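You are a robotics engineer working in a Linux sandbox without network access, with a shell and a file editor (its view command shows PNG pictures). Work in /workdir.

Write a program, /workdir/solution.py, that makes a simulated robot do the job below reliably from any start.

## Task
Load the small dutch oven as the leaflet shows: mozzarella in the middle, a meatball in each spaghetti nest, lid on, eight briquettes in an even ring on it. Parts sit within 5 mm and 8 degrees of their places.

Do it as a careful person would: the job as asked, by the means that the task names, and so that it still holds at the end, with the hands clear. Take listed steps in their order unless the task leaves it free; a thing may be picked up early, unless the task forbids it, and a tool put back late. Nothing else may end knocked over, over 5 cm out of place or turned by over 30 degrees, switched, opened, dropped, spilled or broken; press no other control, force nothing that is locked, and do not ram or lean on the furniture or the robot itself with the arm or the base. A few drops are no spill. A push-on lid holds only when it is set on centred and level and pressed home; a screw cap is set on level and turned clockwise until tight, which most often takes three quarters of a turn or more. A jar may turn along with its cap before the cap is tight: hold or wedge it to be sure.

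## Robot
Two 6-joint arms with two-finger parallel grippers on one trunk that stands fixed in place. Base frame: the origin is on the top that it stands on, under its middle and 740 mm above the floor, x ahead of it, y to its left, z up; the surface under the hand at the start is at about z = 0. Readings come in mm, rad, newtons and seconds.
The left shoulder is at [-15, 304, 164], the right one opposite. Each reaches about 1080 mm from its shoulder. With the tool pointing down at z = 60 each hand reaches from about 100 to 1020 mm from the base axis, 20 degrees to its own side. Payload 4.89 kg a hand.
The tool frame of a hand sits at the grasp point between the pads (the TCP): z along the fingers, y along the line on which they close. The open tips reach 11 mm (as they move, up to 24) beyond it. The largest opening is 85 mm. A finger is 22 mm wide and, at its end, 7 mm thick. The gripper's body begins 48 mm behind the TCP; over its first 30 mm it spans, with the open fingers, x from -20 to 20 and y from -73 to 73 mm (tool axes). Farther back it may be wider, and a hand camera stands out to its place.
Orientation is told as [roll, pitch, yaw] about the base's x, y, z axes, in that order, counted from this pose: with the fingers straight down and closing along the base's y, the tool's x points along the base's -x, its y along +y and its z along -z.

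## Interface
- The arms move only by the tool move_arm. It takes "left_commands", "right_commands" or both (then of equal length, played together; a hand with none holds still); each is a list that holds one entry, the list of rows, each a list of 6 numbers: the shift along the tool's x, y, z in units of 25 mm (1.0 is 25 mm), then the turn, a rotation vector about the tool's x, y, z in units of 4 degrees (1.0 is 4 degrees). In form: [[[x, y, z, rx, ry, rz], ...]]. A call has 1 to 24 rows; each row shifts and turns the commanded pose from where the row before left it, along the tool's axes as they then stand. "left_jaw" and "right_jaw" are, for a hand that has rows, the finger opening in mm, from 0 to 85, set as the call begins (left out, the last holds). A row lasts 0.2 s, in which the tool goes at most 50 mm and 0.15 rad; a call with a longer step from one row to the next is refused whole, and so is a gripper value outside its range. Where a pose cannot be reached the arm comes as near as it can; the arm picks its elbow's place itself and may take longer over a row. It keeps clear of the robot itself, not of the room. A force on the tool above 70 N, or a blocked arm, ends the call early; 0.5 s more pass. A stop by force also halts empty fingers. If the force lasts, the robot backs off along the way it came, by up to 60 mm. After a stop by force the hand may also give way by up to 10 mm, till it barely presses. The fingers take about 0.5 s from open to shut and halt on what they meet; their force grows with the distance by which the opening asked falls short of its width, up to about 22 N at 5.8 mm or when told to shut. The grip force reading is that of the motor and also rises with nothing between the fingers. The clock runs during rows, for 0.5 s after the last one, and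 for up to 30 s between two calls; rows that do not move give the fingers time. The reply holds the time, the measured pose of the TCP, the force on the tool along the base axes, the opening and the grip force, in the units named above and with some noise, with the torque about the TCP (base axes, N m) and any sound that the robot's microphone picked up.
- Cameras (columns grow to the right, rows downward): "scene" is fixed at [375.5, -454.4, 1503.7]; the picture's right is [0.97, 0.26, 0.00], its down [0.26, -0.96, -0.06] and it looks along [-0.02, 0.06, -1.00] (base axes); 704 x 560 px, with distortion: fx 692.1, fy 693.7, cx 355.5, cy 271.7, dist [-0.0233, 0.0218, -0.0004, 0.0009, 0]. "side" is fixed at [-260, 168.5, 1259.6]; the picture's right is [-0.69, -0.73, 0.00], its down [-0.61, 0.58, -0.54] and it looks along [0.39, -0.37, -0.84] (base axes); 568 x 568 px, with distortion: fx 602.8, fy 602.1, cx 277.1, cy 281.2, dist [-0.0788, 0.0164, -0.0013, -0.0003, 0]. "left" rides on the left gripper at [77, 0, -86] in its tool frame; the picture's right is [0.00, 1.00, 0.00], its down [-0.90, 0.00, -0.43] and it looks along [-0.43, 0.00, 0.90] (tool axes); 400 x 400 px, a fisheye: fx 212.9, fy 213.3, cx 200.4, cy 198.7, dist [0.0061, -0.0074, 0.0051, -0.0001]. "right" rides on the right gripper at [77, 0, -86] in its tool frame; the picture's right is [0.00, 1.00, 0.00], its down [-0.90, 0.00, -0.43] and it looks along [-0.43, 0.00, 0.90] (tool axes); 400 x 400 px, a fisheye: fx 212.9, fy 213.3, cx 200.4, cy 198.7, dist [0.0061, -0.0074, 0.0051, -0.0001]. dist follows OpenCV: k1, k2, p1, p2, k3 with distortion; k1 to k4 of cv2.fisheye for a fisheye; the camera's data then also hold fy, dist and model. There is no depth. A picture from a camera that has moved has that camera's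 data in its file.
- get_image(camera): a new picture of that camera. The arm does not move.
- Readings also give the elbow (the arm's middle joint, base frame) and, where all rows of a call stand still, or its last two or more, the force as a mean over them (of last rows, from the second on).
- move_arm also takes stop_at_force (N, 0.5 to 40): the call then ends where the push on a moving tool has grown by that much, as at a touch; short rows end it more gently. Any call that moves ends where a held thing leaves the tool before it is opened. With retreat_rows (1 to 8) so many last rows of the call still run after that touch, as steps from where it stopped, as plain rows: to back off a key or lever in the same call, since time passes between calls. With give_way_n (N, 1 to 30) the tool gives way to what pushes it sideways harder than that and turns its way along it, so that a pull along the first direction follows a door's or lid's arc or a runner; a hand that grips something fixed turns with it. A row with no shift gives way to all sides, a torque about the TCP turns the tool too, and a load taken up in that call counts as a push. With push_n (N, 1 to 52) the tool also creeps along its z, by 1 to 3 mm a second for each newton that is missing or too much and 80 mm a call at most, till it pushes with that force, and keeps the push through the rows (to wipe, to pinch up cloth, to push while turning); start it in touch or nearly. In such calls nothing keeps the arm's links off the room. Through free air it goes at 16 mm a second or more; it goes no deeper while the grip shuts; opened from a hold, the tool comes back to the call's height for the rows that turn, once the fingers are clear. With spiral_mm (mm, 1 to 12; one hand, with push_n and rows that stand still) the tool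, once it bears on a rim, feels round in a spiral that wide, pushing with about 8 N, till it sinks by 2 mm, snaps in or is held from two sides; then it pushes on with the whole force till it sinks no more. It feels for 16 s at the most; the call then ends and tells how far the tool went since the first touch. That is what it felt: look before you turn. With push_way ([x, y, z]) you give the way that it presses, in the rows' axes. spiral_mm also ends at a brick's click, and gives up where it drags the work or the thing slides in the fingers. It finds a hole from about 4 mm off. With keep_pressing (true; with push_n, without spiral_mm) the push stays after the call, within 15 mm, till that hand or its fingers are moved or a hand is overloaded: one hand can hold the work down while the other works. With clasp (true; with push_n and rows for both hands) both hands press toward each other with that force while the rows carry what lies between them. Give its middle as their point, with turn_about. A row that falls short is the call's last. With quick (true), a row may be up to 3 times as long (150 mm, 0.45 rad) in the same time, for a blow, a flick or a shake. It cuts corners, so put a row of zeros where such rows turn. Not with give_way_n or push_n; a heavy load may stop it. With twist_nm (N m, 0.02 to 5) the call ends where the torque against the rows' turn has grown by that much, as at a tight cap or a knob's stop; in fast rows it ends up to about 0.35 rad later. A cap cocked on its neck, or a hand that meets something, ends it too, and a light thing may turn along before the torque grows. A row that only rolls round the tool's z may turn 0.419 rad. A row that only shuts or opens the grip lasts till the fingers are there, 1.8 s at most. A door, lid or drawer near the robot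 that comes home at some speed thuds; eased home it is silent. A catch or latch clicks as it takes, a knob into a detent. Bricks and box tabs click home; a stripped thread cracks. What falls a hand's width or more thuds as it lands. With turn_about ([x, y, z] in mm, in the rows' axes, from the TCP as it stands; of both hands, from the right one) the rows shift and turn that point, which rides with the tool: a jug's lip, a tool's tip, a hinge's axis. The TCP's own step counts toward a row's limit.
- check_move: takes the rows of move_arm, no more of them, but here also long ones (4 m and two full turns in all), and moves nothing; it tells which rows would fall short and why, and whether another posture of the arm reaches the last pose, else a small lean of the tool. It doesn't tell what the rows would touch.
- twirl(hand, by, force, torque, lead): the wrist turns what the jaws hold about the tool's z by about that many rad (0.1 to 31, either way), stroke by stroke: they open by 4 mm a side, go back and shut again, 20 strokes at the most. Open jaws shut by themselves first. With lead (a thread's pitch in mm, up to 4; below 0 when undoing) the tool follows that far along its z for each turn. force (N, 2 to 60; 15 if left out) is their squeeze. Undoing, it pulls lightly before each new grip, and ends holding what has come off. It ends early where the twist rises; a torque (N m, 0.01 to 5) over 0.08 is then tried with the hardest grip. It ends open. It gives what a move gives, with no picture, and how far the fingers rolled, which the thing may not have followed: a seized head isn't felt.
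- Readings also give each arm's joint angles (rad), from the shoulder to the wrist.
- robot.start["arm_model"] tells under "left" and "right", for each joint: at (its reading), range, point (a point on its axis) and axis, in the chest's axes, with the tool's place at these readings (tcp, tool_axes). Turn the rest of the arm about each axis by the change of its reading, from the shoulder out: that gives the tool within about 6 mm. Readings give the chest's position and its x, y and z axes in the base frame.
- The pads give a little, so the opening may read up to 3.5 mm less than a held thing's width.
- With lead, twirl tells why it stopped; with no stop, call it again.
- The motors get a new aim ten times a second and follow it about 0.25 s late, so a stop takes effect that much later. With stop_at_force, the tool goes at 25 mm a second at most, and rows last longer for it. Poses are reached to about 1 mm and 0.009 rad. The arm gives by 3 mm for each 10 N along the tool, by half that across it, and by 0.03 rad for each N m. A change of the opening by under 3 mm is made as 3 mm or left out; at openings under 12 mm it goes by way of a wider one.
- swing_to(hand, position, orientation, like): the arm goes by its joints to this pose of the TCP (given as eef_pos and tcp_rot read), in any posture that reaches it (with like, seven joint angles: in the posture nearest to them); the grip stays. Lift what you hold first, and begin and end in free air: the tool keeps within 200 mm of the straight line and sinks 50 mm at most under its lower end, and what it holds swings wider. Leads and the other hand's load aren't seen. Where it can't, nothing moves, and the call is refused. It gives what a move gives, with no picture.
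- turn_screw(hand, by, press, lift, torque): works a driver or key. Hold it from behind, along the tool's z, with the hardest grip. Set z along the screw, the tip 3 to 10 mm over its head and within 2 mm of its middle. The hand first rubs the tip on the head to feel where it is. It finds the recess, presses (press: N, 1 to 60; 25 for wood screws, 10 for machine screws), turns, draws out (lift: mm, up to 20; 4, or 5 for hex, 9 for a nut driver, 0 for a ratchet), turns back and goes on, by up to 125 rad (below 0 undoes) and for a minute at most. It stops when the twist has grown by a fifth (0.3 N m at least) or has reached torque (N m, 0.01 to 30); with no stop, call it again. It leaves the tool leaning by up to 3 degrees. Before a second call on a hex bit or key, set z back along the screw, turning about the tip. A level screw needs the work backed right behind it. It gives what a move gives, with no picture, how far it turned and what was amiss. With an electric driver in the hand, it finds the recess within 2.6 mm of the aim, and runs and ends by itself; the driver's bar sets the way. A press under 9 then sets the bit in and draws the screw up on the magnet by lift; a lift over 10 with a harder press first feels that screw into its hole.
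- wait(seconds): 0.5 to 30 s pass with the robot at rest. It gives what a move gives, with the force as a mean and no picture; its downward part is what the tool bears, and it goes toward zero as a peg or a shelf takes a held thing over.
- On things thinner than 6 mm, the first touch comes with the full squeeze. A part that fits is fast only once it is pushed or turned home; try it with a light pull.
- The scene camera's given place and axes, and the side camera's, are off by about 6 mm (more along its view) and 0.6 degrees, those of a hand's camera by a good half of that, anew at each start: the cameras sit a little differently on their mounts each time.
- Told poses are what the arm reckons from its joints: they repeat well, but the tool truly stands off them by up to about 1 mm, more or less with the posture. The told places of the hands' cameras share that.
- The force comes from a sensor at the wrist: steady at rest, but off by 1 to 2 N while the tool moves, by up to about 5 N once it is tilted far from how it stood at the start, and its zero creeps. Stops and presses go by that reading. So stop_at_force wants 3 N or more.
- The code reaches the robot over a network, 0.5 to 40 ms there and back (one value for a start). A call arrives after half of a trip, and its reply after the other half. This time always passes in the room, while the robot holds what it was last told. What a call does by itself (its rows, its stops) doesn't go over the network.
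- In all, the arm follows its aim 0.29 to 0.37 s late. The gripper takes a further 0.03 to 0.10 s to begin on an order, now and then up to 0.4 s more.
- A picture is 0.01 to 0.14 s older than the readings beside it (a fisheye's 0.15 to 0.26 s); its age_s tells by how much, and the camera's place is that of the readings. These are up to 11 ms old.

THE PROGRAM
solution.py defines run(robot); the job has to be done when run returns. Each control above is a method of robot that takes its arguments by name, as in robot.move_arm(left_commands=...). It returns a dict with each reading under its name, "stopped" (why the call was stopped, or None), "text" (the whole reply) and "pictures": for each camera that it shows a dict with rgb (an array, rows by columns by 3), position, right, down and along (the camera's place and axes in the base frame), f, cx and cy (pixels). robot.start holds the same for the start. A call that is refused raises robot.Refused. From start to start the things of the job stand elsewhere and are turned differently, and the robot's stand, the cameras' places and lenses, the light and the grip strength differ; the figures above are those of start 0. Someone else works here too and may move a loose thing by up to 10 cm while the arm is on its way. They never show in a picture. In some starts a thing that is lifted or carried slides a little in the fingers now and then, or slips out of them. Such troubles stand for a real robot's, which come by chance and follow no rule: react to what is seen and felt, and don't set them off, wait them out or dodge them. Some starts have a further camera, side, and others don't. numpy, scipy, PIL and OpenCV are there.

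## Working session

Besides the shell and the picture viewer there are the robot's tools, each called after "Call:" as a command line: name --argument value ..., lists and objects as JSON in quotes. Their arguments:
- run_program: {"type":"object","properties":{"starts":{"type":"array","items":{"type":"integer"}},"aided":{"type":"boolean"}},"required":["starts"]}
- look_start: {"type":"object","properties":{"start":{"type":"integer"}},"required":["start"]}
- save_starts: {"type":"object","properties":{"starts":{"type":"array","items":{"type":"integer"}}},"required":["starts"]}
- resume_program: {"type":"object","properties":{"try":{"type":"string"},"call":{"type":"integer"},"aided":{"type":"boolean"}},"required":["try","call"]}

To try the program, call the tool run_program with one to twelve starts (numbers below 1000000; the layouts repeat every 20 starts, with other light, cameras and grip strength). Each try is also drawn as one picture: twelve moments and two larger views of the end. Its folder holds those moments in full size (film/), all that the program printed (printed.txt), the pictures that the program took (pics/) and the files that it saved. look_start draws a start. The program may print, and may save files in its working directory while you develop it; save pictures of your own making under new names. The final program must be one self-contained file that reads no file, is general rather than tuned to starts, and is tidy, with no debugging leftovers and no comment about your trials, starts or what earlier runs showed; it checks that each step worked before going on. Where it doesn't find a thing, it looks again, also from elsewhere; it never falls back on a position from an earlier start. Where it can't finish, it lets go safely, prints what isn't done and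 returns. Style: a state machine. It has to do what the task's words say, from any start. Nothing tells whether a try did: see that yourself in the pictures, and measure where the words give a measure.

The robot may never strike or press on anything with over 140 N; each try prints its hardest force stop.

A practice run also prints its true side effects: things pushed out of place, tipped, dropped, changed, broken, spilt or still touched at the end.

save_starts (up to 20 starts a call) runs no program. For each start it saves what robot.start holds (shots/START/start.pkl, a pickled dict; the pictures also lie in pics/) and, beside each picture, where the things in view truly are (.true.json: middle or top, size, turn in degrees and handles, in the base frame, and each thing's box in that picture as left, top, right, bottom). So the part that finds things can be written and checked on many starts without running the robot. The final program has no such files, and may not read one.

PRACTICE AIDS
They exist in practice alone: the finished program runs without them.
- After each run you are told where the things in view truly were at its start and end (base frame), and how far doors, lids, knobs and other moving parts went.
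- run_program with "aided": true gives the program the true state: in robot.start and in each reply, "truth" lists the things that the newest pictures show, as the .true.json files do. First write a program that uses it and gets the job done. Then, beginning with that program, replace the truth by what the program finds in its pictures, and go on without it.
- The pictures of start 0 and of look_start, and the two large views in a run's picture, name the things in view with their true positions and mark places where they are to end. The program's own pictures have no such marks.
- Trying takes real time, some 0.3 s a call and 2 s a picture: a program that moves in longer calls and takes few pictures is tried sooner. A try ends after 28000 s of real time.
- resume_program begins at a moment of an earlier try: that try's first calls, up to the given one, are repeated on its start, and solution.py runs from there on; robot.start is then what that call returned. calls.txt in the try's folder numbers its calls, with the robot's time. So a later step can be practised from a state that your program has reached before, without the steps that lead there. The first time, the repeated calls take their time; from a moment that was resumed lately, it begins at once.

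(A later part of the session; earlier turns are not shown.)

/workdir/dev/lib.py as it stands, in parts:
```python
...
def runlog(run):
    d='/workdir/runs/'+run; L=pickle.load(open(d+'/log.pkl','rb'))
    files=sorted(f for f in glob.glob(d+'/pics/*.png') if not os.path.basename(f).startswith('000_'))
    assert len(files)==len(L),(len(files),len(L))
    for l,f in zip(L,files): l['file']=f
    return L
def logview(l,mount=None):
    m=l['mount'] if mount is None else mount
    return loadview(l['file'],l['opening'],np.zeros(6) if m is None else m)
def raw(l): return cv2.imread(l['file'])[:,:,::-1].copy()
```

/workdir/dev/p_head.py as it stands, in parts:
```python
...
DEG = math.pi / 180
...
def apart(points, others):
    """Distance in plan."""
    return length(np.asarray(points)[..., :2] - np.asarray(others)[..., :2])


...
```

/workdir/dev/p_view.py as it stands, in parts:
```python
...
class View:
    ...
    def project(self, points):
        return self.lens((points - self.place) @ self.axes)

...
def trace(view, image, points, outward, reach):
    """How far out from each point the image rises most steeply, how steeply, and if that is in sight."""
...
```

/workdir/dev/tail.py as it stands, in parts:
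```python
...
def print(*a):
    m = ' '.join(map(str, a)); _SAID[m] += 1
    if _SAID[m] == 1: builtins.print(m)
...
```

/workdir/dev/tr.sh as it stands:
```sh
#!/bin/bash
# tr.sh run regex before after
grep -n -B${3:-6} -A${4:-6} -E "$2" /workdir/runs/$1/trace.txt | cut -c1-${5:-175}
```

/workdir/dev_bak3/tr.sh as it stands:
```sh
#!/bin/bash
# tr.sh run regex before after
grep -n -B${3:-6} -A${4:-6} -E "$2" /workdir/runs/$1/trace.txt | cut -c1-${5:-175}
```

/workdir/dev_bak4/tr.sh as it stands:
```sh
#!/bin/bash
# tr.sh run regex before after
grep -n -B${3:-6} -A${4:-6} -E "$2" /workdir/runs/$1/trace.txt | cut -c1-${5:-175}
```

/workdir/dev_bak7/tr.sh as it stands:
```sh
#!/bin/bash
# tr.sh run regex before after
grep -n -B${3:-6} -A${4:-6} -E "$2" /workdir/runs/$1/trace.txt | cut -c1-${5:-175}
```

```bash
cd /workdir/dev; sed -n 215,380p ../runs/035_start86/trace.txt | grep -v "jaw\|    pic\|rows" | cut -c1-150; for s in 91 102; do echo == $s; grep -v "jaw\|    pic\|rows" ../runs/035_start$s/trace.txt | awk '/PICK.*nest/{f=1} /meatball/{f=0} f' | cut -c1-110 | head -60; done
```

```text
        mean squeeze 0.07 w 53.2
        mean squeeze 0.07 w 52.4
        mean squeeze 0.03 w 52.4
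        mean squeeze 0.90 w 51.6
   thing [ 237.7 -103.2    4.5] q1.00 err [0.7 0.8 0.5]
PLACE t=468 call=326 right nest
   in hand [ 1.4  0.3 -0. ] tilt 0 
INSPECT t=489 call=335 right nest
   oven [ 326.  -498.6    0. ] 0.1 shift [ 0.6 -0.1] done 3 cpu 0.6
      mozz off goal [-0.6  0.3  0. ]  q0.95 err [0.4 1.7 0.4] 
      nest off goal [0.4 0.6 0. ]  q1.00 err [0.2 1.3 0.4] 
      nest off goal [-0.4  0.7  0. ]  q0.85 err [-0.1  1.1  0.4] 
APPROACH t=492 call=338 right nest
   thing [ 261.1 -179.1    4. ] q1.00 err [1.1 1.9 0. ]
PICK t=497 call=341 right nest
        mean squeeze 0.07 w 53.2
        mean squeeze 0.10 w 53.2
        mean squeeze 1.33 w 52.8
   thing [ 261.4 -179.2    3.6] q1.00 err [ 1.4  1.8 -0.4]
PLACE t=527 call=363 right nest
   in hand [-105.7  -23.3   72.9] tilt 0 
INSPECT t=547 call=372 right nest
   oven [ 326.3 -498.4    0. ] 0.1 shift [ 0.6 -0.1] done 3 cpu 0.8
      mozz off goal [-0.6 -0.   0. ]  q1.00 err [0.7 1.6 0.4] 
      nest off goal [0.5 0.4 0. ]  q1.00 err [0.6 1.2 0.4] 
      nest off goal [0.2 0.7 0. ]  q0.85 err [0.8 1.4 0.4] 
APPROACH t=552 call=378 right nest
   thing [ 261.4 -179.2    3.6] q1.00 err [-0.6 -1.2 -0.4]
SEARCH t=552 call=378 right nest
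   known {'lid': 1, 'briq': 7, 'mozz': 1, 'nest': 3, 'meat': 3}
APPROACH t=557 call=381 right nest
   thing [ 263.  -177.1    4. ] q1.00 err [1.  0.9 0. ]
PICK t=562 call=384 right nest
        mean squeeze 0.00 w 53.2
        mean squeeze 0.03 w 53.2
        mean squeeze 0.80 w 52.8
   thing [ 263.5 -177.2    3.8] q1.00 err [ 1.5  0.8 -0.2]
PLACE t=591 call=406 right nest
   in hand [ 1.1  0.6 -0.1] tilt 0 
INSPECT t=612 call=415 right nest
   oven [ 326.1 -498.5    0. ] 0.1 shift [0.3 0.2] done 4 cpu 0.6
      mozz off goal [-0.8 -0.4  0. ]  q1.00 err [0.4 1.1 0.4] 
      nest off goal [-0.2  0.7  0. ]  q0.88 err [0.9 1.8 0.4] 
      nest off goal [0.3 0.4 0. ]  q1.00 err [0.3 1.1 0.4] 
      nest off goal [-0.1  0.4  0. ]  q0.93 err [0.3 0.9 0.4] 
APPROACH t=614 call=418 right meatball
   thing [ 184.9 -171.8    4. ] q1.00 err [0.9 1.2 0. ]
PICK t=623 call=421 right meatball
   thing [ 184.9 -171.7    4.6] q1.00 err [0.9 1.3 0.6]
PLACE t=636 call=429 right meatball
   in hand [ 0.9 -0.1  0.1] tilt 0 
INSPECT t=655 call=437 right meatball
   oven [ 326.5 -498.8    0. ] 0.1 shift [0.3 0.2] done 5 cpu 0.6
      mozz off goal [-0.9 -0.2  0. ]  q0.98 err [0.6 1.  0.4] 
      nest off goal [-0.3  1.   0. ]  q0.87 err [1.2 2.  0.4] 
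      nest off goal [0.3 0.1 0. ]  q1.00 err [0.6 0.6 0.4] 
      nest off goal [0.1 0.4 0. ]  q1.00 err [0.9 0.7 0.4] 
      meat off goal [0.  0.8 0. ]  q0.95 err [0.9 0.3 0.9] 
APPROACH t=657 call=440 right meatball
   thing [ 201.1 -229.8    4. ] q1.00 err [ 1.1  0.2 -0. ]
PICK t=664 call=443 right meatball
   thing [ 201.3 -229.9    5. ] q1.00 err [1.3 0.1 1. ]
PLACE t=676 call=451 right meatball
   in hand [ 1.5 -0.5  1.8] tilt 3 
INSPECT t=694 call=459 right meatball
   oven [ 326.6 -499.1    0. ] 0.1 shift [0.3 0.2] done 6 cpu 0.6
      mozz off goal [-1.  -0.4  0. ]  q1.00 err [0.7 0.5 0.4] 
      nest off goal [0.1 0.1 0. ]  q1.00 err [0.6 0.2 0.4] 
      nest off goal [-0.4  0.4  0. ]  q0.97 err [1.2 0.9 0.4] 
      nest off goal [0.2 0.5 0. ]  q0.93 err [1.2 0.4 0.4] 
      meat off goal [-0.2  1.1  0. ]  q0.83 err [0.9 0.2 0.9] 
      meat off goal [0.  1.5 0. ]  q0.95 err [1.5 0.7 0.9] 
APPROACH t=696 call=462 right meatball
   thing [ 217.3 -287.     4. ] q1.00 err [ 1.3  1.  -0. ]
PICK t=702 call=465 right meatball
   thing [ 217.4 -287.1    4.3] q1.00 err [1.4 0.9 0.3]
PLACE t=713 call=473 right meatball
   in hand [ 1.9 -0.2  0.2] tilt 1 
INSPECT t=732 call=481 right meatball
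   oven [ 326.4 -499.3    0. ] 0.1 shift [0.3 0.2] done 7 cpu 0.6
      mozz off goal [-1.2 -0.1  0. ]  q0.97 err [0.2 0.6 0.4] 
      nest off goal [-0.5  1.2  0. ]  q0.87 err [0.8 0.6 0.4] 
      nest off goal [-0.  -0.1  0. ]  q1.00 err [ 0.2 -0.1  0.4] 
      nest off goal [-0.   0.4  0. ]  q0.95 err [0.7 0.1 0.4] 
      meat off goal [-0.3 -0.6  0. ]  q0.93 err [-0.3  0.4  0.9] 
      meat off goal [-0.1  1.   0. ]  q0.90 err [ 0.6 -0.   0.9] 
      meat off goal [0.  1.8 0. ]  q0.96 err [1.2 0.7 0.9] 
APPROACH t=734 call=484 right lid
== 91
PICK t=107 call=67 right nest
        mean squeeze 0.00 w 54.0
        mean squeeze 0.03 w 52.8
        mean squeeze 0.03 w 52.8
        mean squeeze 0.10 w 52.0
        mean squeeze 0.07 w 52.0
        mean squeeze 0.07 w 52.0
        mean squeeze 0.03 w 50.8
        mean squeeze 0.07 w 50.8
        mean squeeze 0.83 w 50.4
   thing [ 265.8 -150.2    3.7] q1.00 err [-1.2 -1.2 -0.3]
PLACE t=174 call=119 right nest
   in hand [110.2 199.8 125. ] tilt 0 
INSPECT t=193 call=127 right nest
   oven [ 323.4 -350.     0. ] 0.2 shift [ 0.  -0.2] done 1 cpu 0.5
      mozz off goal [-0.4  0.1  0. ]  q1.00 err [-1.9  0.1  0.4] 
APPROACH t=197 call=133 right nest
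   thing [258.1 -67.4   4. ] q1.00 err [-1.9  0.6  0. ]
PICK t=205 call=137 right nest
        mean squeeze 0.10 w 54.0
        mean squeeze 1.33 w 53.2
   thing [258.3 -67.5   3.3] q1.00 err [-1.7  0.5 -0.7]
PLACE t=229 call=154 right nest
   in hand [ 0.7 -0.5 -1.4] tilt 0 
INSPECT t=250 call=163 right nest
   oven [ 323.6 -349.7    0. ] 0.2 shift [-0.1 -0.5] done 2 cpu 0.4
      mozz off goal [-0.1  0.2  0. ]  q1.00 err [-1.4  0.4  0.4] 
      nest off goal [-2. -2.  0.]  q0.98 err [-2.1  0.5  0.4] 
APPROACH t=252 call=166 right nest
   thing [ 264.3 -150.4    4. ] q0.92 err [-0.7 -0.4  0. ]
PICK t=258 call=169 right nest
        mean squeeze 0.03 w 53.2
        mean squeeze 0.03 w 53.2
        mean squeeze 1.50 w 52.8
   thing [ 264.2 -150.4    3.7] q0.92 err [-0.8 -0.4 -0.3]
PLACE t=288 call=191 right nest
   in hand [ 0.5  0.5 -0. ] tilt 1 
INSPECT t=310 call=200 right nest
   oven [ 323.3 -350.     0. ] 0.2 shift [-0.6 -0.6] done 3 cpu 0.5
      mozz off goal [-0.4  0.4  0. ]  q1.00 err [-2.1  0.4  0.4] 
      nest off goal [-0.5  0.5  0. ]  q1.00 err [-1.5 -0.4  0.4] 
      nest off goal [-2.1 -1.8  0. ]  q0.97 err [-2.5  0.4  0.4] 
APPROACH t=313 call=203 right nest
   thing [249.9  14.1   4. ] q1.00 err [-2.1  0.1  0. ]
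PICK t=318 call=206 right nest
        mean squeeze 1.00 w 53.6
   thing [249.9  14.2   4. ] q1.00 err [-2.1  0.2  0. ]
PLACE t=335 call=218 right nest
   in hand [-2.8 -0.5 -0.6] tilt 0 
INSPECT t=356 call=227 right nest
   oven [ 323.5 -350.3    0. ] 0.2 shift [-0.6 -0.6] done 4 cpu 0.5
      mozz off goal [-0.3 -0.   0. ]  q1.00 err [-1.8 -0.3  0.4] 
      nest off goal [-2. -2.  0.]  q1.00 err [-2.2 -0.1  0.4] 
      nest off goal [0.9 0.9 0. ]  q1.00 err [-1.6 -0.8  0.4] 
      nest off goal [-0.4  0.6  0. ]  q1.00 err [-1.3 -0.5  0.4] 
== 102
PICK t=98 call=61 right nest
        mean squeeze 0.07 w 54.0
        mean squeeze 0.00 w 52.8
        mean squeeze 0.00 w 52.8
        mean squeeze 0.03 w 52.0
        mean squeeze 0.00 w 52.0
        mean squeeze 0.03 w 52.0
        mean squeeze 0.10 w 51.2
        mean squeeze 0.27 w 51.2
        mean squeeze 0.87 w 50.4
   thing [ 267.2 -209.9    3.7] q0.93 err [-0.8  1.1 -0.3]
PLACE t=164 call=113 right nest
   in hand [114.6 210.5 140.4] tilt 0 
INSPECT t=183 call=121 right nest
   oven [ 325.7 -498.8    0. ] 0.3 shift [0.  0.1] done 1 cpu 0.6
      mozz off goal [-0.1 -0.3  0. ]  q0.98 err [0.6 0.9 0.4] 
APPROACH t=189 call=127 right nest
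   thing [ 290.6 -130.5    4. ] q1.00 err [0.6 1.5 0. ]
PICK t=194 call=130 right nest
        mean squeeze 0.10 w 53.2
        mean squeeze 0.07 w 53.2
        mean squeeze 0.07 w 53.2
        mean squeeze 0.10 w 52.0
        mean squeeze 0.07 w 52.0
        mean squeeze 0.37 w 51.2
        mean squeeze 0.37 w 51.2
        mean squeeze 0.03 w 51.2
        mean squeeze 0.10 w 51.2
        mean squeeze 1.13 w 50.8
   thing [ 290.5 -130.5    4.2] q1.00 err [0.5 1.5 0.2]
PLACE t=266 call=187 right nest
   in hand [ 0.  -0.6  1.4] tilt 1 
INSPECT t=287 call=196 right nest
   oven [ 325.4 -499.     0. ] 0.3 shift [-0.1  0.5] done 2 cpu 0.4
      mozz off goal [ 0.2 -0.6  0. ]  q0.92 err [0.6 0.3 0.4] 
      nest off goal [0.4 0.8 0. ]  q1.00 err [0.1 1.  0.4] 
APPROACH t=289 call=199 right nest
   thing [ 245.  -289.1    4. ] q0.97 err [-1.   0.9  0. ]
PICK t=294 call=202 right nest
        mean squeeze 0.13 w 53.2
        mean squeeze 0.00 w 53.2
        mean squeeze 0.03 w 53.2
        mean squeeze 0.00 w 52.4
        mean squeeze 0.07 w 52.4
        mean squeeze 0.07 w 51.2
        mean squeeze 0.00 w 51.2
        mean squeeze 0.70 w 50.4
        mean squeeze 0.23 w 50.4
        mean squeeze 0.33 w 50.8
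        mean squeeze 0.13 w 50.8
        mean squeeze 0.73 w 50.0
        mean squeeze 0.17 w 50.0
        mean squeeze 0.67 w 49.2
        mean squeeze 0.73 w 50.0
        mean squeeze 2.17 w 49.6
   thing [ 245.  -289.1    4.4] q0.97 err [-1.   0.9  0.4]
PLACE t=402 call=289 right nest
   in hand [-0.  -0.   1.5] tilt 3 
INSPECT t=423 call=298 right nest
   oven [ 325.7 -499.6    0. ] 0.3 shift [-0.2  0.5] done 3 cpu 0.5
```

```bash
cd /workdir/dev; for r in ../runs/032_start*; do echo -n "$(basename $r): "; awk '/^PICK.*nest/{f=1} /^PLACE/{f=0} f && /jaw 47/{printf "w%s g%s | ", $(NF-2), $NF}' $r/trace.txt; echo; done
```

```text
032_start72: w50.4 g14.6 | w50.4 g13.9 | w49.7 g9.4 | 
032_start80: w50.4 g7.8 | w49.6 g5.6 | w49.2 g3.6 | 
032_start81: w49.3 g6.4 | w50.8 g14.2 | w49.3 g7.3 | 
032_start83: w49.7 g8.1 | w50.8 g11.6 | w50.4 g9.8 | 
032_start84: w49.2 g8.5 | w48.8 g6.8 | w49.2 g5.2 | 
032_start86: wtool; gcomma | w50.4 g12.1 | wtool; gcomma | w50.1 g13.6 | wtool; gcomma | wtool; gcomman | w49.1 g5.7 | 
032_start87: w50.0 g8.5 | w48.8 g3.5 | w50.8 g10.6 | 
032_start89: w50.3 g11.2 | w49.3 g6.4 | w49.6 g8.2 | 
032_start91: w50.4 g9.6 | w50.8 g11.4 | w50.4 g10.9 | 
032_start96: w50.8 g13.7 | w50.5 g10.1 | w50.8 g12.4 | 
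```

```bash
cd /workdir/dev; ls ../runs | sed 's/_start.*//' | sort | uniq -c | tail -12; ls ../runs/033* ../runs/034* | head -30; for r in ../runs/035_start*; do echo -n "$(basename $r): "; awk '/^PLACE.*(nest|mozz)/{f=1} /^INSPECT/{f=0} f && /rows/{printf "g%s ", $NF} f && /in hand/{printf "| "}' $r/trace.txt; echo; done
```

```text
      1 024
     10 025
      1 026
      1 027
      1 028
      1 029
      1 030
      6 031
     10 032
      1 033
      1 034
      8 035
../runs/033_start86:
calls.txt
film
film.png
pics
printed.txt
solution.py

../runs/034_start86:
calls.txt
film
film.png
printed.txt
solution.py
035_start102: | g1.6 g1.2 | g0.0 g0.1 | g1.1 g1.4 | g1.0 g1.0 | g0.4 g0.6 
035_start77: | g0.3 g1.2 | g1.3 g1.4 | g1.1 g1.4 | g1.6 g1.5 
035_start80: | g0.7 g0.9 | g0.8 g1.0 | g1.3 g1.1 | g1.3 g1.6 
035_start83: | g1.2 g0.4 | g1.1 g0.7 | g1.3 g0.7 | g1.0 g0.8 
035_start86: | g1.3 g1.7 | g1.1 g1.6 | g0.0 g0.1 | g1.0 g1.6 | g0.1 g0.0 | g1.3 g1.1 
035_start91: | g1.8 g1.1 | g0.0 g0.1 | g1.4 g1.2 | g0.6 g1.3 | g0.7 g0.6 
035_start98: | g1.4 g1.4 | g0.9 g1.1 | g0.9 g1.8 | g1.8 g1.2 
035_start99: | g1.0 g1.4 | g1.1 g0.8 | g0.4 g1.3 | g0.8 g1.3 
```

```bash
cd /workdir/dev; cat ../runs/033_start86/printed.txt | cut -c1-200 | head -60; cat ../runs/034_start86/printed.txt | cut -c1-200 | head -70; grep -n "jaw 47" -A2 ../runs/032_start86/trace.txt | cut -c1-170
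```

```text
[ 281.8 -259.7   34.8    0.8    0.1]
0 55.0:55.2/0.1 54.5:54.3/0.0 54.0:54.3/0.0 53.5:53.2/0.1 53.0:53.2/0.1 52.5:52.4/0.0 52.0:52.4/0.1 51.5:51.2/0.1 51.0:51.2/0.1
15 55.0:55.2/0.1 54.5:54.3/0.1 54.0:54.3/0.0 53.5:53.2/0.1 53.0:53.2/0.1 52.5:52.8/1.0^20 52.0:52.8/0.8^20 51.5:51.2/5.6^20
30 55.0:54.9/0.1 54.5:54.9/0.0 54.0:54.0/0.1 53.5:54.0/0.0 53.0:53.2/0.8^20 52.5:53.2/0.2 52.0:52.4/1.4^20 51.5:52.0/2.2^20 51.0:52.0/2.6^19
-15 55.0:55.6/0.1 54.5:54.9/0.0 54.0:54.9/0.1 53.5:53.6/0.1 53.0:53.6/0.1 52.5:53.2/1.0^20 52.0:52.4/1.3^20 51.5:52.0/2.2^20 51.0:51.6/2.7^20
0 49.5:0.5 49.0:1.2 48.5:1.7 48.0:2.0 47.5:3.0 47.0:1.4!
8 50.0:0.8 49.5:0.6 49.0:1.4 48.5:2.0 48.0:2.5 47.5:3.6 47.0:3.8 46.5:5.8 46.0:6.8
16 51.5:0.3 51.0:0.1 50.5:1.4 50.0:2.0 49.5:2.5 49.0:3.2 48.5:0.1!
24 48.5:0.4 48.0:1.4 47.5:1.1 47.0:5.3 46.5:2.9 46.0:1.1!
32 46.0:0.4 45.5:0.0
-8 46.5:1.0 46.0:0.3 45.5:1.4
-16 48.0:0.6 47.5:0.3 47.0:1.6 46.5:2.4 46.0:2.8 45.5:3.3
-24 48.5:0.9 48.0:1.4 47.5:1.0 47.0:0.9!
52:      65 jaw 47.00 [ 281.8 -259.7   35.3] F [-0.6  0.   1.2] w 48.0 g 6.1 stopped in row 4 (right hand): the held thing left the tool; the comma 
53-   SNAG the fingers missed the nest
54-   thing [ 281.9 -261.     4.5] q1.00 err [0.9 1.  0.5]
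--
70:      85 jaw 47.00 [ 260.3 -181.3   35.7] F [ 0.4 -0.6  0.3] w 50.4 g 12.1  
71-   thing [ 259.8 -181.7    4.1] q1.00 err [0.8 1.3 0.1]
72-PLACE t=137 call=86 right nest
--
91:      107 jaw 47.00 [ 240.8 -105.    34.8] F [0.4 0.  1.4] w 47.6 g 0.6 stopped in row 4 (right hand): the held thing left the tool; the comma 
92-        mean squeeze 1.60 w 47.6
93-   SNAG the fingers missed the nest
--
111:      131 jaw 47.00 [ 283.7 -261.2   34.2] F [ 0.3 -0.3  0.8] w 50.1 g 13.6  
112-   thing [ 280.2 -259.9    3.5] q1.00 err [ 0.2  1.1 -0.5]
113-PLACE t=218 call=132 right nest
--
133:      153 jaw 47.00 [ 238.5 -101.3   35.8] F [ 0.1 -0.1  0.5] w 46.8 g 0.3 stopped in row 4 (right hand): the held thing left the tool; the comma 
134-        mean squeeze 1.40 w 47.2
135-   SNAG the fingers missed the nest
--
173:      197 jaw 47.00 [ 244.2 -107.3   28.4] F [ 0.2 -0.3  1.6] w 47.6 g 1.5 stopped in row 4 (left hand): the held thing left the tool; the comman 
174-        mean squeeze 1.53 w 47.6
175-   SNAG the fingers missed the nest
--
194:      222 jaw 47.00 [246.2 -97.4  31.7] F [-0.3 -1.2  1.4] w 49.1 g 5.7  
195-   thing [ 238.  -100.3    0.4] q1.00 err [ 0.   0.7 -3.6]
196-PLACE t=378 call=223 left nest
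```

```bash
cd /workdir/dev; ./tr.sh 035_start77 "SNAG" 12 30; echo ======; ./tr.sh 035_start99 "SNAG" 14 30
```

```text
179-      nest off goal [1.4 0.7 0. ]  q1.00 err [ 0.2 -0.5  0.4] 
180-      meat off goal [0.3 0.7 0. ]  q1.00 err [ 0.9 -0.2  0.9] 
181-APPROACH t=360 call=228 right meatball
182-    pic 25 call 231 right [ 200.3 -213.5   96. ] [44.8 13.1]
183-   thing [ 160.3 -253.     4. ] q1.00 err [ 1.3 -0.   0. ]
184-PICK t=366 call=231 right meatball
185-      232 jaw 39.00 [ 199.7 -213.4   96. ] F [-0.4  0.4  0.3] w 39.3 g 0.0  
186-    pic 26 call 235 right [ 162.2 -247.2   74.7] [75.1 14.4]
187-      236 rows 4 [ 160.9 -248.    62.5] F [-0.1  0.3  0.4] w 39.3 g 0.1  
188-      237 rows 10 [ 160.7 -247.9   40. ] F [0.3 0.6 0.3] w 39.3 g 0.0  
189-      238 jaw 25.00 [ 160.7 -247.9   40.1] F [0.1 0.3 0. ] w 29.6 g 19.5  
190-      239 rows 5 [ 160.7 -247.6   75.4] F [ 0.   0.1 -0.4] w 22.8 g 0.0 stopped in row 5 (right hand): the held thing left the tool; the comma 
191:   SNAG stopped in row 5 (right hand): the held thing left the tool; the commanded pose is now the measured one
192-   thing [ 160.3 -253.     4.5] q1.00 err [ 1.3 -0.   0.5]
193-RECOVER t=378 call=239 right meatball
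194-      241 jaw 30.60 [ 160.8 -247.7   75.4] F [-0.2  0.1 -0.5] w 30.8 g 0.0  
195-    pic 27 call 246 right [ 189.4 -199.7  228.8] [60.  12.9]
196-   known {'lid': 1, 'briq': 2, 'mozz': 1, 'nest': 3, 'meat': 3}
197-INSPECT t=387 call=246 right meatball
198-    pic 28 call 249 right [ 380.2 -514.9  147.1] [-15.1  13.2]
199-    pic 29 call 252 right [ 353.5 -469.6  132.3] [-14.7  13. ]
200-   oven [ 326.7 -500.     0. ] 0.0 shift [ 0.6 -0.1] done 5 cpu 0.7
201-      mozz off goal [ 1.2 -0.4  0. ]  q1.00 err [ 0.9 -0.5  0.4] 
202-      nest off goal [2.5 1.1 0. ]  q0.97 err [ 1.1 -0.2  0.4] 
203-      nest off goal [1.2 0.9 0. ]  q1.00 err [ 0.2 -0.1  0.4] 
204-      meat off goal [0.2 0.7 0. ]  q0.92 err [0.8 0.2 0.9] 
205-      nest off goal [-0.2 -0.8  0. ]  q1.00 err [ 1.3 -0.5  0.4] 
206-APPROACH t=394 call=252 right meatball
207-    pic 30 call 255 right [ 156.4 -217.7   95.7] [75.  13.1]
208-   thing [ 140.8 -272.1    4. ] q1.00 err [ 0.8 -0.1  9. ] TILT104
209-PICK t=400 call=255 right meatball
210-      256 jaw 39.00 [ 155.8 -217.6   95.7] F [-0.3  0.5  0.4] w 39.3 g 0.0  
211-    pic 31 call 259 right [ 142.9 -263.9   73.9] [74.8 21. ]
212-      260 rows 4 [ 142.3 -263.6   62.1] F [-0.6  0.1  0.3] w 39.3 g 0.1  
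213-      261 rows 10 [ 142.7 -263.5   39.8] F [-0.2  0.7  0.2] w 39.3 g 0.1  
214-      262 jaw 25.00 [ 142.7 -263.4   40. ] F [-0.5  1.1  0.3] w 28.9 g 15.3  
215-   thing [ 140.9 -271.9    5. ] q1.00 err [ 0.9  0.1 10. ] TILT104
216-PLACE t=412 call=263 right meatball
217-    pic 32 call 266 right [ 308.  -457.8  170. ] [-14.9  21.1]
218-   in hand [ 0.6 -0.5  0.7] tilt 103 
219-      267 rows 16 [ 308.8 -457.3   97.7] F [-1.1  0.1  0.9] w 28.9 g 15.1  
220-      268 rows 14 [ 308.6 -457.2   85.1] F [-0.7  0.8  0.7] w 28.9 g 15.3  
221-      269 jaw 33.50 [ 308.5 -457.2   85. ] F [-0.7  0.7  0.4] w 33.5 g 0.0  
======
214-      nest off goal [-0.4 -0.1  0. ]  q0.90 err [ 0.1 -1.1  0.4] 
215-      meat off goal [ 0.9 -0.2  0. ]  q1.00 err [ 0.2 -0.2  0.9] 
216-APPROACH t=453 call=278 left meatball
217-    pic 32 call 281 left [241.7 126.7  95.4] [-45.   12.9]
218-   thing [202.1 165.8   4. ] q1.00 err [ 0.1 -1.2 -0. ]
219-PICK t=460 call=281 left meatball
220-      282 jaw 39.00 [242.  127.5  95.5] F [-0.4  1.   0. ] w 39.6 g 0.0  
221-    pic 33 call 285 left [203.9 163.3  75.6] [-45.    6.9]
222-      286 rows 4 [204.4 164.8  62. ] F [0.1 0.9 0.6] w 39.6 g 0.0  
223-      287 rows 10 [204.2 165.   40.4] F [0.5 0.5 0.7] w 39.6 g 0.0  
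224-      288 jaw 25.00 [204.2 165.   40.5] F [0.  1.  1.1] w 28.4 g 10.0  
225-   thing [202.1 165.9   3.9] q1.00 err [ 0.1 -1.1 -0.1]
226-PLACE t=473 call=289 left meatball
227-      291 rows 15 [250.3  95.  143.5] F [0.  0.3 0.8] w 25.2 g 0.0 stopped in row 7 (left hand): the held thing left the tool; the comman 
228:   SNAG stopped in row 7 (left hand): the held thing left the tool; the commanded pose is now the measured one
229-RECOVER t=475 call=291 left meatball
230-      293 jaw 30.20 [250.3  94.9 143.3] F [-0.2  0.8  0.9] w 30.4 g 0.0  
231-    pic 34 call 298 left [289.2  54.  229.3] [-44.8  13. ]
232-   known {'lid': 1, 'briq': 7, 'mozz': 1, 'nest': 3, 'meat': 3}
233-INSPECT t=484 call=298 left meatball
234-    pic 35 call 301 left [ 352.4 -149.1  146.8] [-60.1  13. ]
235-    pic 36 call 304 left [ 326.7 -104.3  132.2] [-60.1  13. ]
236-   oven [ 325.  -100.6    0. ] -0.1 shift [-0.3 -0.8] done 5 cpu 0.8
237-      mozz off goal [-1.2 -0.6  0. ]  q1.00 err [-0.2 -0.3  0.4] 
238-      nest off goal [0.1 0.9 0. ]  q0.95 err [-0.1  0.1  0.4] 
239-      nest off goal [-0.6 -0.   0. ]  q0.98 err [-0.3 -0.7  0.4] 
240-      meat off goal [ 0.7 -0.5  0. ]  q1.00 err [-0.3 -0.2  0.9] 
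241-      nest off goal [-0.5 -0.5  0. ]  q0.98 err [-0.6 -0.7  0.4] 
242-APPROACH t=490 call=304 left meatball
243-    pic 37 call 307 left [361.4  98.7  96.7] [-14.8  13. ]
244-   thing [307.2 112.    4. ] q1.00 err [ 0.2 -1.  10. ] TILT142
245-PICK t=498 call=307 left meatball
246-      308 jaw 39.00 [361.7  99.5  96.7] F [0.6 0.9 0.9] w 39.6 g 0.1  
247-    pic 38 call 311 left [307.1 111.7  75.5] [-15.    0.2]
248-      312 rows 4 [307.4 113.6  63.4] F [ 1.   0.7 -0.5] w 39.6 g 0.1  
249-      313 rows 10 [307.7 112.9  40.6] F [-0.1  0.7  0.5] w 39.6 g 0.1  
250-      314 jaw 25.00 [307.7 112.9  40.6] F [-0.3  1.2  1.2] w 28.0 g 6.4  
251-   thing [307.3 112.2   4.6] q1.00 err [ 0.3 -0.8 10.6] TILT142
252-PLACE t=511 call=315 left meatball
253-    pic 39 call 318 left [298.2 -55.8 167. ] [29.7 -0. ]
254-   in hand [-0.2  0.8 -0.1] tilt 142 
255-      319 rows 16 [298.8 -54.6  94.9] F [0.  0.5 0.2] w 28.0 g 6.4  
256-      320 rows 14 [298.8 -55.   82.5] F [0.2 0.  2.3] w 28.0 g 6.9  
257-      321 jaw 33.50 [299.2 -55.6  82.6] F [ 1.2 -1.7  3.8] w 33.2 g 0.1  
258-INSPECT t=529 call=323 left meatball
```

```bash
cd /workdir/dev; for r in ../runs/0{25,31,32,35}_start*; do echo -n "$(basename $r): "; awk '/^(PICK|PLACE|DRAG|TURN)/{s=$1" "$NF} /SNAG/{printf "[%s: %s] ", s, substr($0,9,60)}' $r/trace.txt; echo; done | cut -c1-330
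```

```text
025_start41: [PICK lid: the lid isn't where it was] 
025_start45: [PICK meatball: the meatball isn't where it was] [PLACE lid: stopped in row 6 (right hand): the held thing left the tool;] 
025_start46: [PICK nest: stopped in row 5 (right hand): the held thing left the tool;] 
025_start51: 
025_start53: [PICK meatball: the meatball isn't where it was] 
025_start60: 
025_start62: 
025_start63: 
025_start68: 
025_start69: 
031_start65: 
031_start70: 
031_start72: [PICK briquette: the fingers met something on their way to the briquette] [PICK briquette: the fingers met something on their way to the briquette] [PICK briquette: the fingers met something on their way to the briquette] [PICK briquette: the fingers met something on their way to the briquette] [PICK briquette: the 
031_start74: 
031_start75: 
031_start77: 
032_start72: 
032_start80: 
032_start81: 
032_start83: 
032_start84: 
032_start86: [PICK nest: the fingers missed the nest] [PICK nest: the fingers missed the nest] [PICK nest: the fingers missed the nest] [PICK nest: the fingers missed the nest] [PLACE lid: the lid met something above its place] 
032_start87: 
032_start89: 
032_start91: 
032_start96: 
035_start102: 
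035_start77: [PICK meatball: stopped in row 5 (right hand): the held thing left the tool;] 
035_start80: 
035_start83: 
035_start86: 
035_start91: 
035_start98: 
035_start99: [PLACE meatball: stopped in row 7 (left hand): the held thing left the tool; ] 
```

```bash
cd /workdir/dev; python3 - <<'E'
import glob,re,collections
import numpy as np
st=collections.defaultdict(list)
for f in sorted(glob.glob('../runs/0*_start*/trace.txt')):
    run=f.split('/')[2]
    if int(run[:3])<14: continue
    kind=None
    for l in open(f):
        if l.startswith(('PLACE','PICK')): kind=l.split()[-1]; state=l.split()[0]
        m=re.match(r'\s+in hand \[(.*)\] tilt (\d+)',l)
        if m:
            v=np.array(m.group(1).split(),float); st[kind].append((run,v,int(m.group(2))))
        if 'SNAG' in l and 'left the tool' in l: print('DROP',run,state,kind)
for k,v in st.items():
    print(k,len(v))
    for run,d,t in v:
        if np.abs(d).max()>2.9 or t>5: print('    ',run,d,t)
E
```

```text
DROP 014_start36 PICK mozzarella
DROP 014_start39 PICK mozzarella
DROP 015_start41 PICK mozzarella
DROP 015_start41 PICK mozzarella
DROP 015_start43 PICK mozzarella
DROP 015_start43 PICK mozzarella
DROP 015_start44 PICK mozzarella
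DROP 015_start45 PICK mozzarella
DROP 015_start46 PICK mozzarella
DROP 015_start46 PICK mozzarella
DROP 015_start49 PICK mozzarella
DROP 015_start49 PICK mozzarella
DROP 015_start51 PICK mozzarella
DROP 015_start51 PICK mozzarella
DROP 015_start53 PICK mozzarella
DROP 015_start59 PICK mozzarella
DROP 025_start45 PLACE lid
DROP 025_start46 PICK nest
DROP 035_start77 PICK meatball
DROP 035_start99 PLACE meatball
mozzarella 62
nest 175
     014_start9 [1.3 0.2 3.3] 0
     031_start74 [ 0.5 -0.7  3.3] 1
     032_start86 [ 1.1 -0.1  0.4] 17
     032_start86 [ 1.4  0.  -0.2] 17
     035_start102 [114.6 210.5 140.4] 0
     035_start86 [ 85.6 -63.5  77.3] 0
     035_start86 [-105.7  -23.3   72.9] 0
     035_start91 [110.2 199.8 125. ] 0
meatball 165
     014_start30 [-1.4  0.1  1.3] 112
     025_start53 [-0.4  0.7  1.3] 62
     031_start65 [0.4 0.8 0.1] 90
     035_start77 [ 0.6 -0.5  0.7] 103
     035_start99 [-0.2  0.8 -0.1] 142
briquette 463
     014_start28 [2.7 0.4 5.4] 4
     014_start28 [-1.6  0.4  3.4] 1
     014_start35 [0.2 0.1 3.6] 0
     014_start39 [3.1 0.3 0.3] 2
     014_start39 [-0.7  0.2  0.6] 13
     014_start39 [-0.5  0.4  1.1] 13
     015_start44 [0.5 0.4 6.7] 3
     015_start46 [0.4 1.1 6.6] 5
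     015_start49 [0.7 0.2 4.3] 0
     015_start57 [ 1.   0.3 -0.7] 6
     015_start57 [ 0.9  0.2 -1.3] 6
     025_start45 [-0.3 -0.2  3.1] 4
     025_start46 [0.7 0.6 4.5] 4
     025_start60 [-5.3  0.5 -0.6] 1
     025_start68 [-0.9  0.6  3.1] 0
     031_start72 [ 5.8 -0.4 -0.9] 1
     031_start77 [-3.4  0.1  6.8] 5
     032_start72 [-3.3  0.3 -0.8] 0
     032_start86 [1.3 0.2 4.4] 2
     032_start87 [-0.8  0.   0.8] 6
     032_start87 [-0.5  0.2  0.8] 6
     032_start91 [-3.   0.  -0.2] 0
     035_start77 [4.  0.9 6.5] 2
     035_start83 [-1.8 -0.9  5. ] 3
     035_start91 [-2.6 -0.7  4.3] 2
     035_start98 [-2.3  1.   4.6] 1
```

```bash
cd /workdir/dev; cat lib.py | head -70; ls ../runs/035_start77/pics | head -8; python3 - <<'E'
import pickle,json
L=pickle.load(open('../runs/035_start77/log.pkl','rb'))
for i in (25,30):
    for t in L[i]['truth']:
        if 'meat' in t['name']: print(i,t)
print([t for t in L[25]['truth'] if 'nest' in t['name'] or 'briq' in t['name']][:1])
E
```

```text
import os, sys, json, pickle, glob
for _p in ('p_head','p_view','p_kit','p_find','p_arm','p_room','p_move','p_job'):
    _f='/workdir/dev/'+_p+'.py'
    if os.path.exists(_f): exec(compile(open(_f).read(),_f,'exec'))
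from geo import start, truth, save, sheet, runpics
def loadview(path, opening=None, mount=np.zeros(6)):
    d=json.load(open(path[:-4]+'.json')); d['rgb']=cv2.imread(path)[:,:,::-1].copy(); return View(d,opening,mount)
def startviews(s):
    st=start(s); return {k:View(p, 85 if k in('left','right') else None) for k,p in st['pictures'].items()}
def top(v,c,hx,hy,step): 
    im,seen=v.sample(v.rgb,level_grid(np.array(c,float),hx,hy,step)); return im.clip(0,255).astype(np.uint8)[::-1,::-1].copy()
def runlog(run):
    d='/workdir/runs/'+run; L=pickle.load(open(d+'/log.pkl','rb'))
    files=sorted(f for f in glob.glob(d+'/pics/*.png') if not os.path.basename(f).startswith('000_'))
    assert len(files)==len(L),(len(files),len(L))
    for l,f in zip(L,files): l['file']=f
    return L
def logview(l,mount=None):
    m=l['mount'] if mount is None else mount
    return loadview(l['file'],l['opening'],np.zeros(6) if m is None else m)
def raw(l): return cv2.imread(l['file'])[:,:,::-1].copy()
000_left.json
000_left.png
000_right.json
000_right.png
000_scene.json
000_scene.png
000_side.json
000_side.png
25 {'name': 'frozen meatball', 'centre': [379.0, -499.0, 58.0], 'size': [28.0, 30.0, 27.0], 'yaw': -162.0, 'tilt': 0, 'foot_top_z': [44.0, 71.0]}
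25 {'name': 'frozen meatball', 'centre': [159.0, -253.0, 18.0], 'size': [28.0, 30.0, 27.0], 'yaw': 13.0, 'tilt': 0, 'foot_top_z': [4.0, 31.0]}
25 {'name': 'frozen meatball', 'centre': [162.0, -313.0, 18.0], 'size': [28.0, 30.0, 27.0], 'yaw': 113.0, 'tilt': 0, 'foot_top_z': [4.0, 31.0]}
30 {'name': 'frozen meatball', 'centre': [379.0, -499.0, 58.0], 'size': [28.0, 30.0, 27.0], 'yaw': -162.0, 'tilt': 0, 'foot_top_z': [44.0, 71.0]}
30 {'name': 'frozen meatball', 'centre': [140.0, -272.0, 18.0], 'size': [28.0, 30.0, 27.0], 'yaw': -119.0, 'tilt': 104, 'foot_top_z': [-5.0, 40.0]}
30 {'name': 'frozen meatball', 'centre': [162.0, -313.0, 18.0], 'size': [28.0, 30.0, 27.0], 'yaw': 113.0, 'tilt': 0, 'foot_top_z': [4.0, 31.0]}
[{'name': 'spaghetti nest', 'centre': [302.0, -544.0, 46.0], 'size': [54.0, 54.0, 26.0], 'yaw': 123.0, 'tilt': 0, 'foot_top_z': [33.0, 59.0]}]
```

```bash
cd /workdir/dev; cat > t70.py <<'E'
from lib import *
tiles=[]
for run in ('035_start77','035_start99','031_start65','035_start80'):
    L=runlog(run); row=[]
    for i,l in enumerate(L):
        if l['state']=='pick' and l['thing'] and l['thing'][0]=='meatball':
            v=logview(l); im=raw(l)
            t=min([t for t in l['truth'] if 'meat' in t['name']],key=lambda t:apart(np.array(t['centre']),l['thing'][1]))
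            c=v.project(np.array(t['centre']))
            crop=cv2.getRectSubPix(im,(70,70),tuple(map(float,c)))
            crop=cv2.resize(crop,None,fx=4,fy=4,interpolation=cv2.INTER_CUBIC)
            cv2.putText(crop,'%s t%d y%d'%(run[-2:],t['tilt'],t['yaw']-l['pose'][3]/DEG),(4,16),0,0.55,(0,0,255),2)
            row.append(crop)
    row=(row+[np.zeros_like(row[0])]*4)[:4]
    tiles.append(np.hstack(row))
cv2.imwrite('/tmp/mb.png',np.vstack(tiles)[:,:,::-1])
E
python3 t70.py
```

```text
(no output)
```

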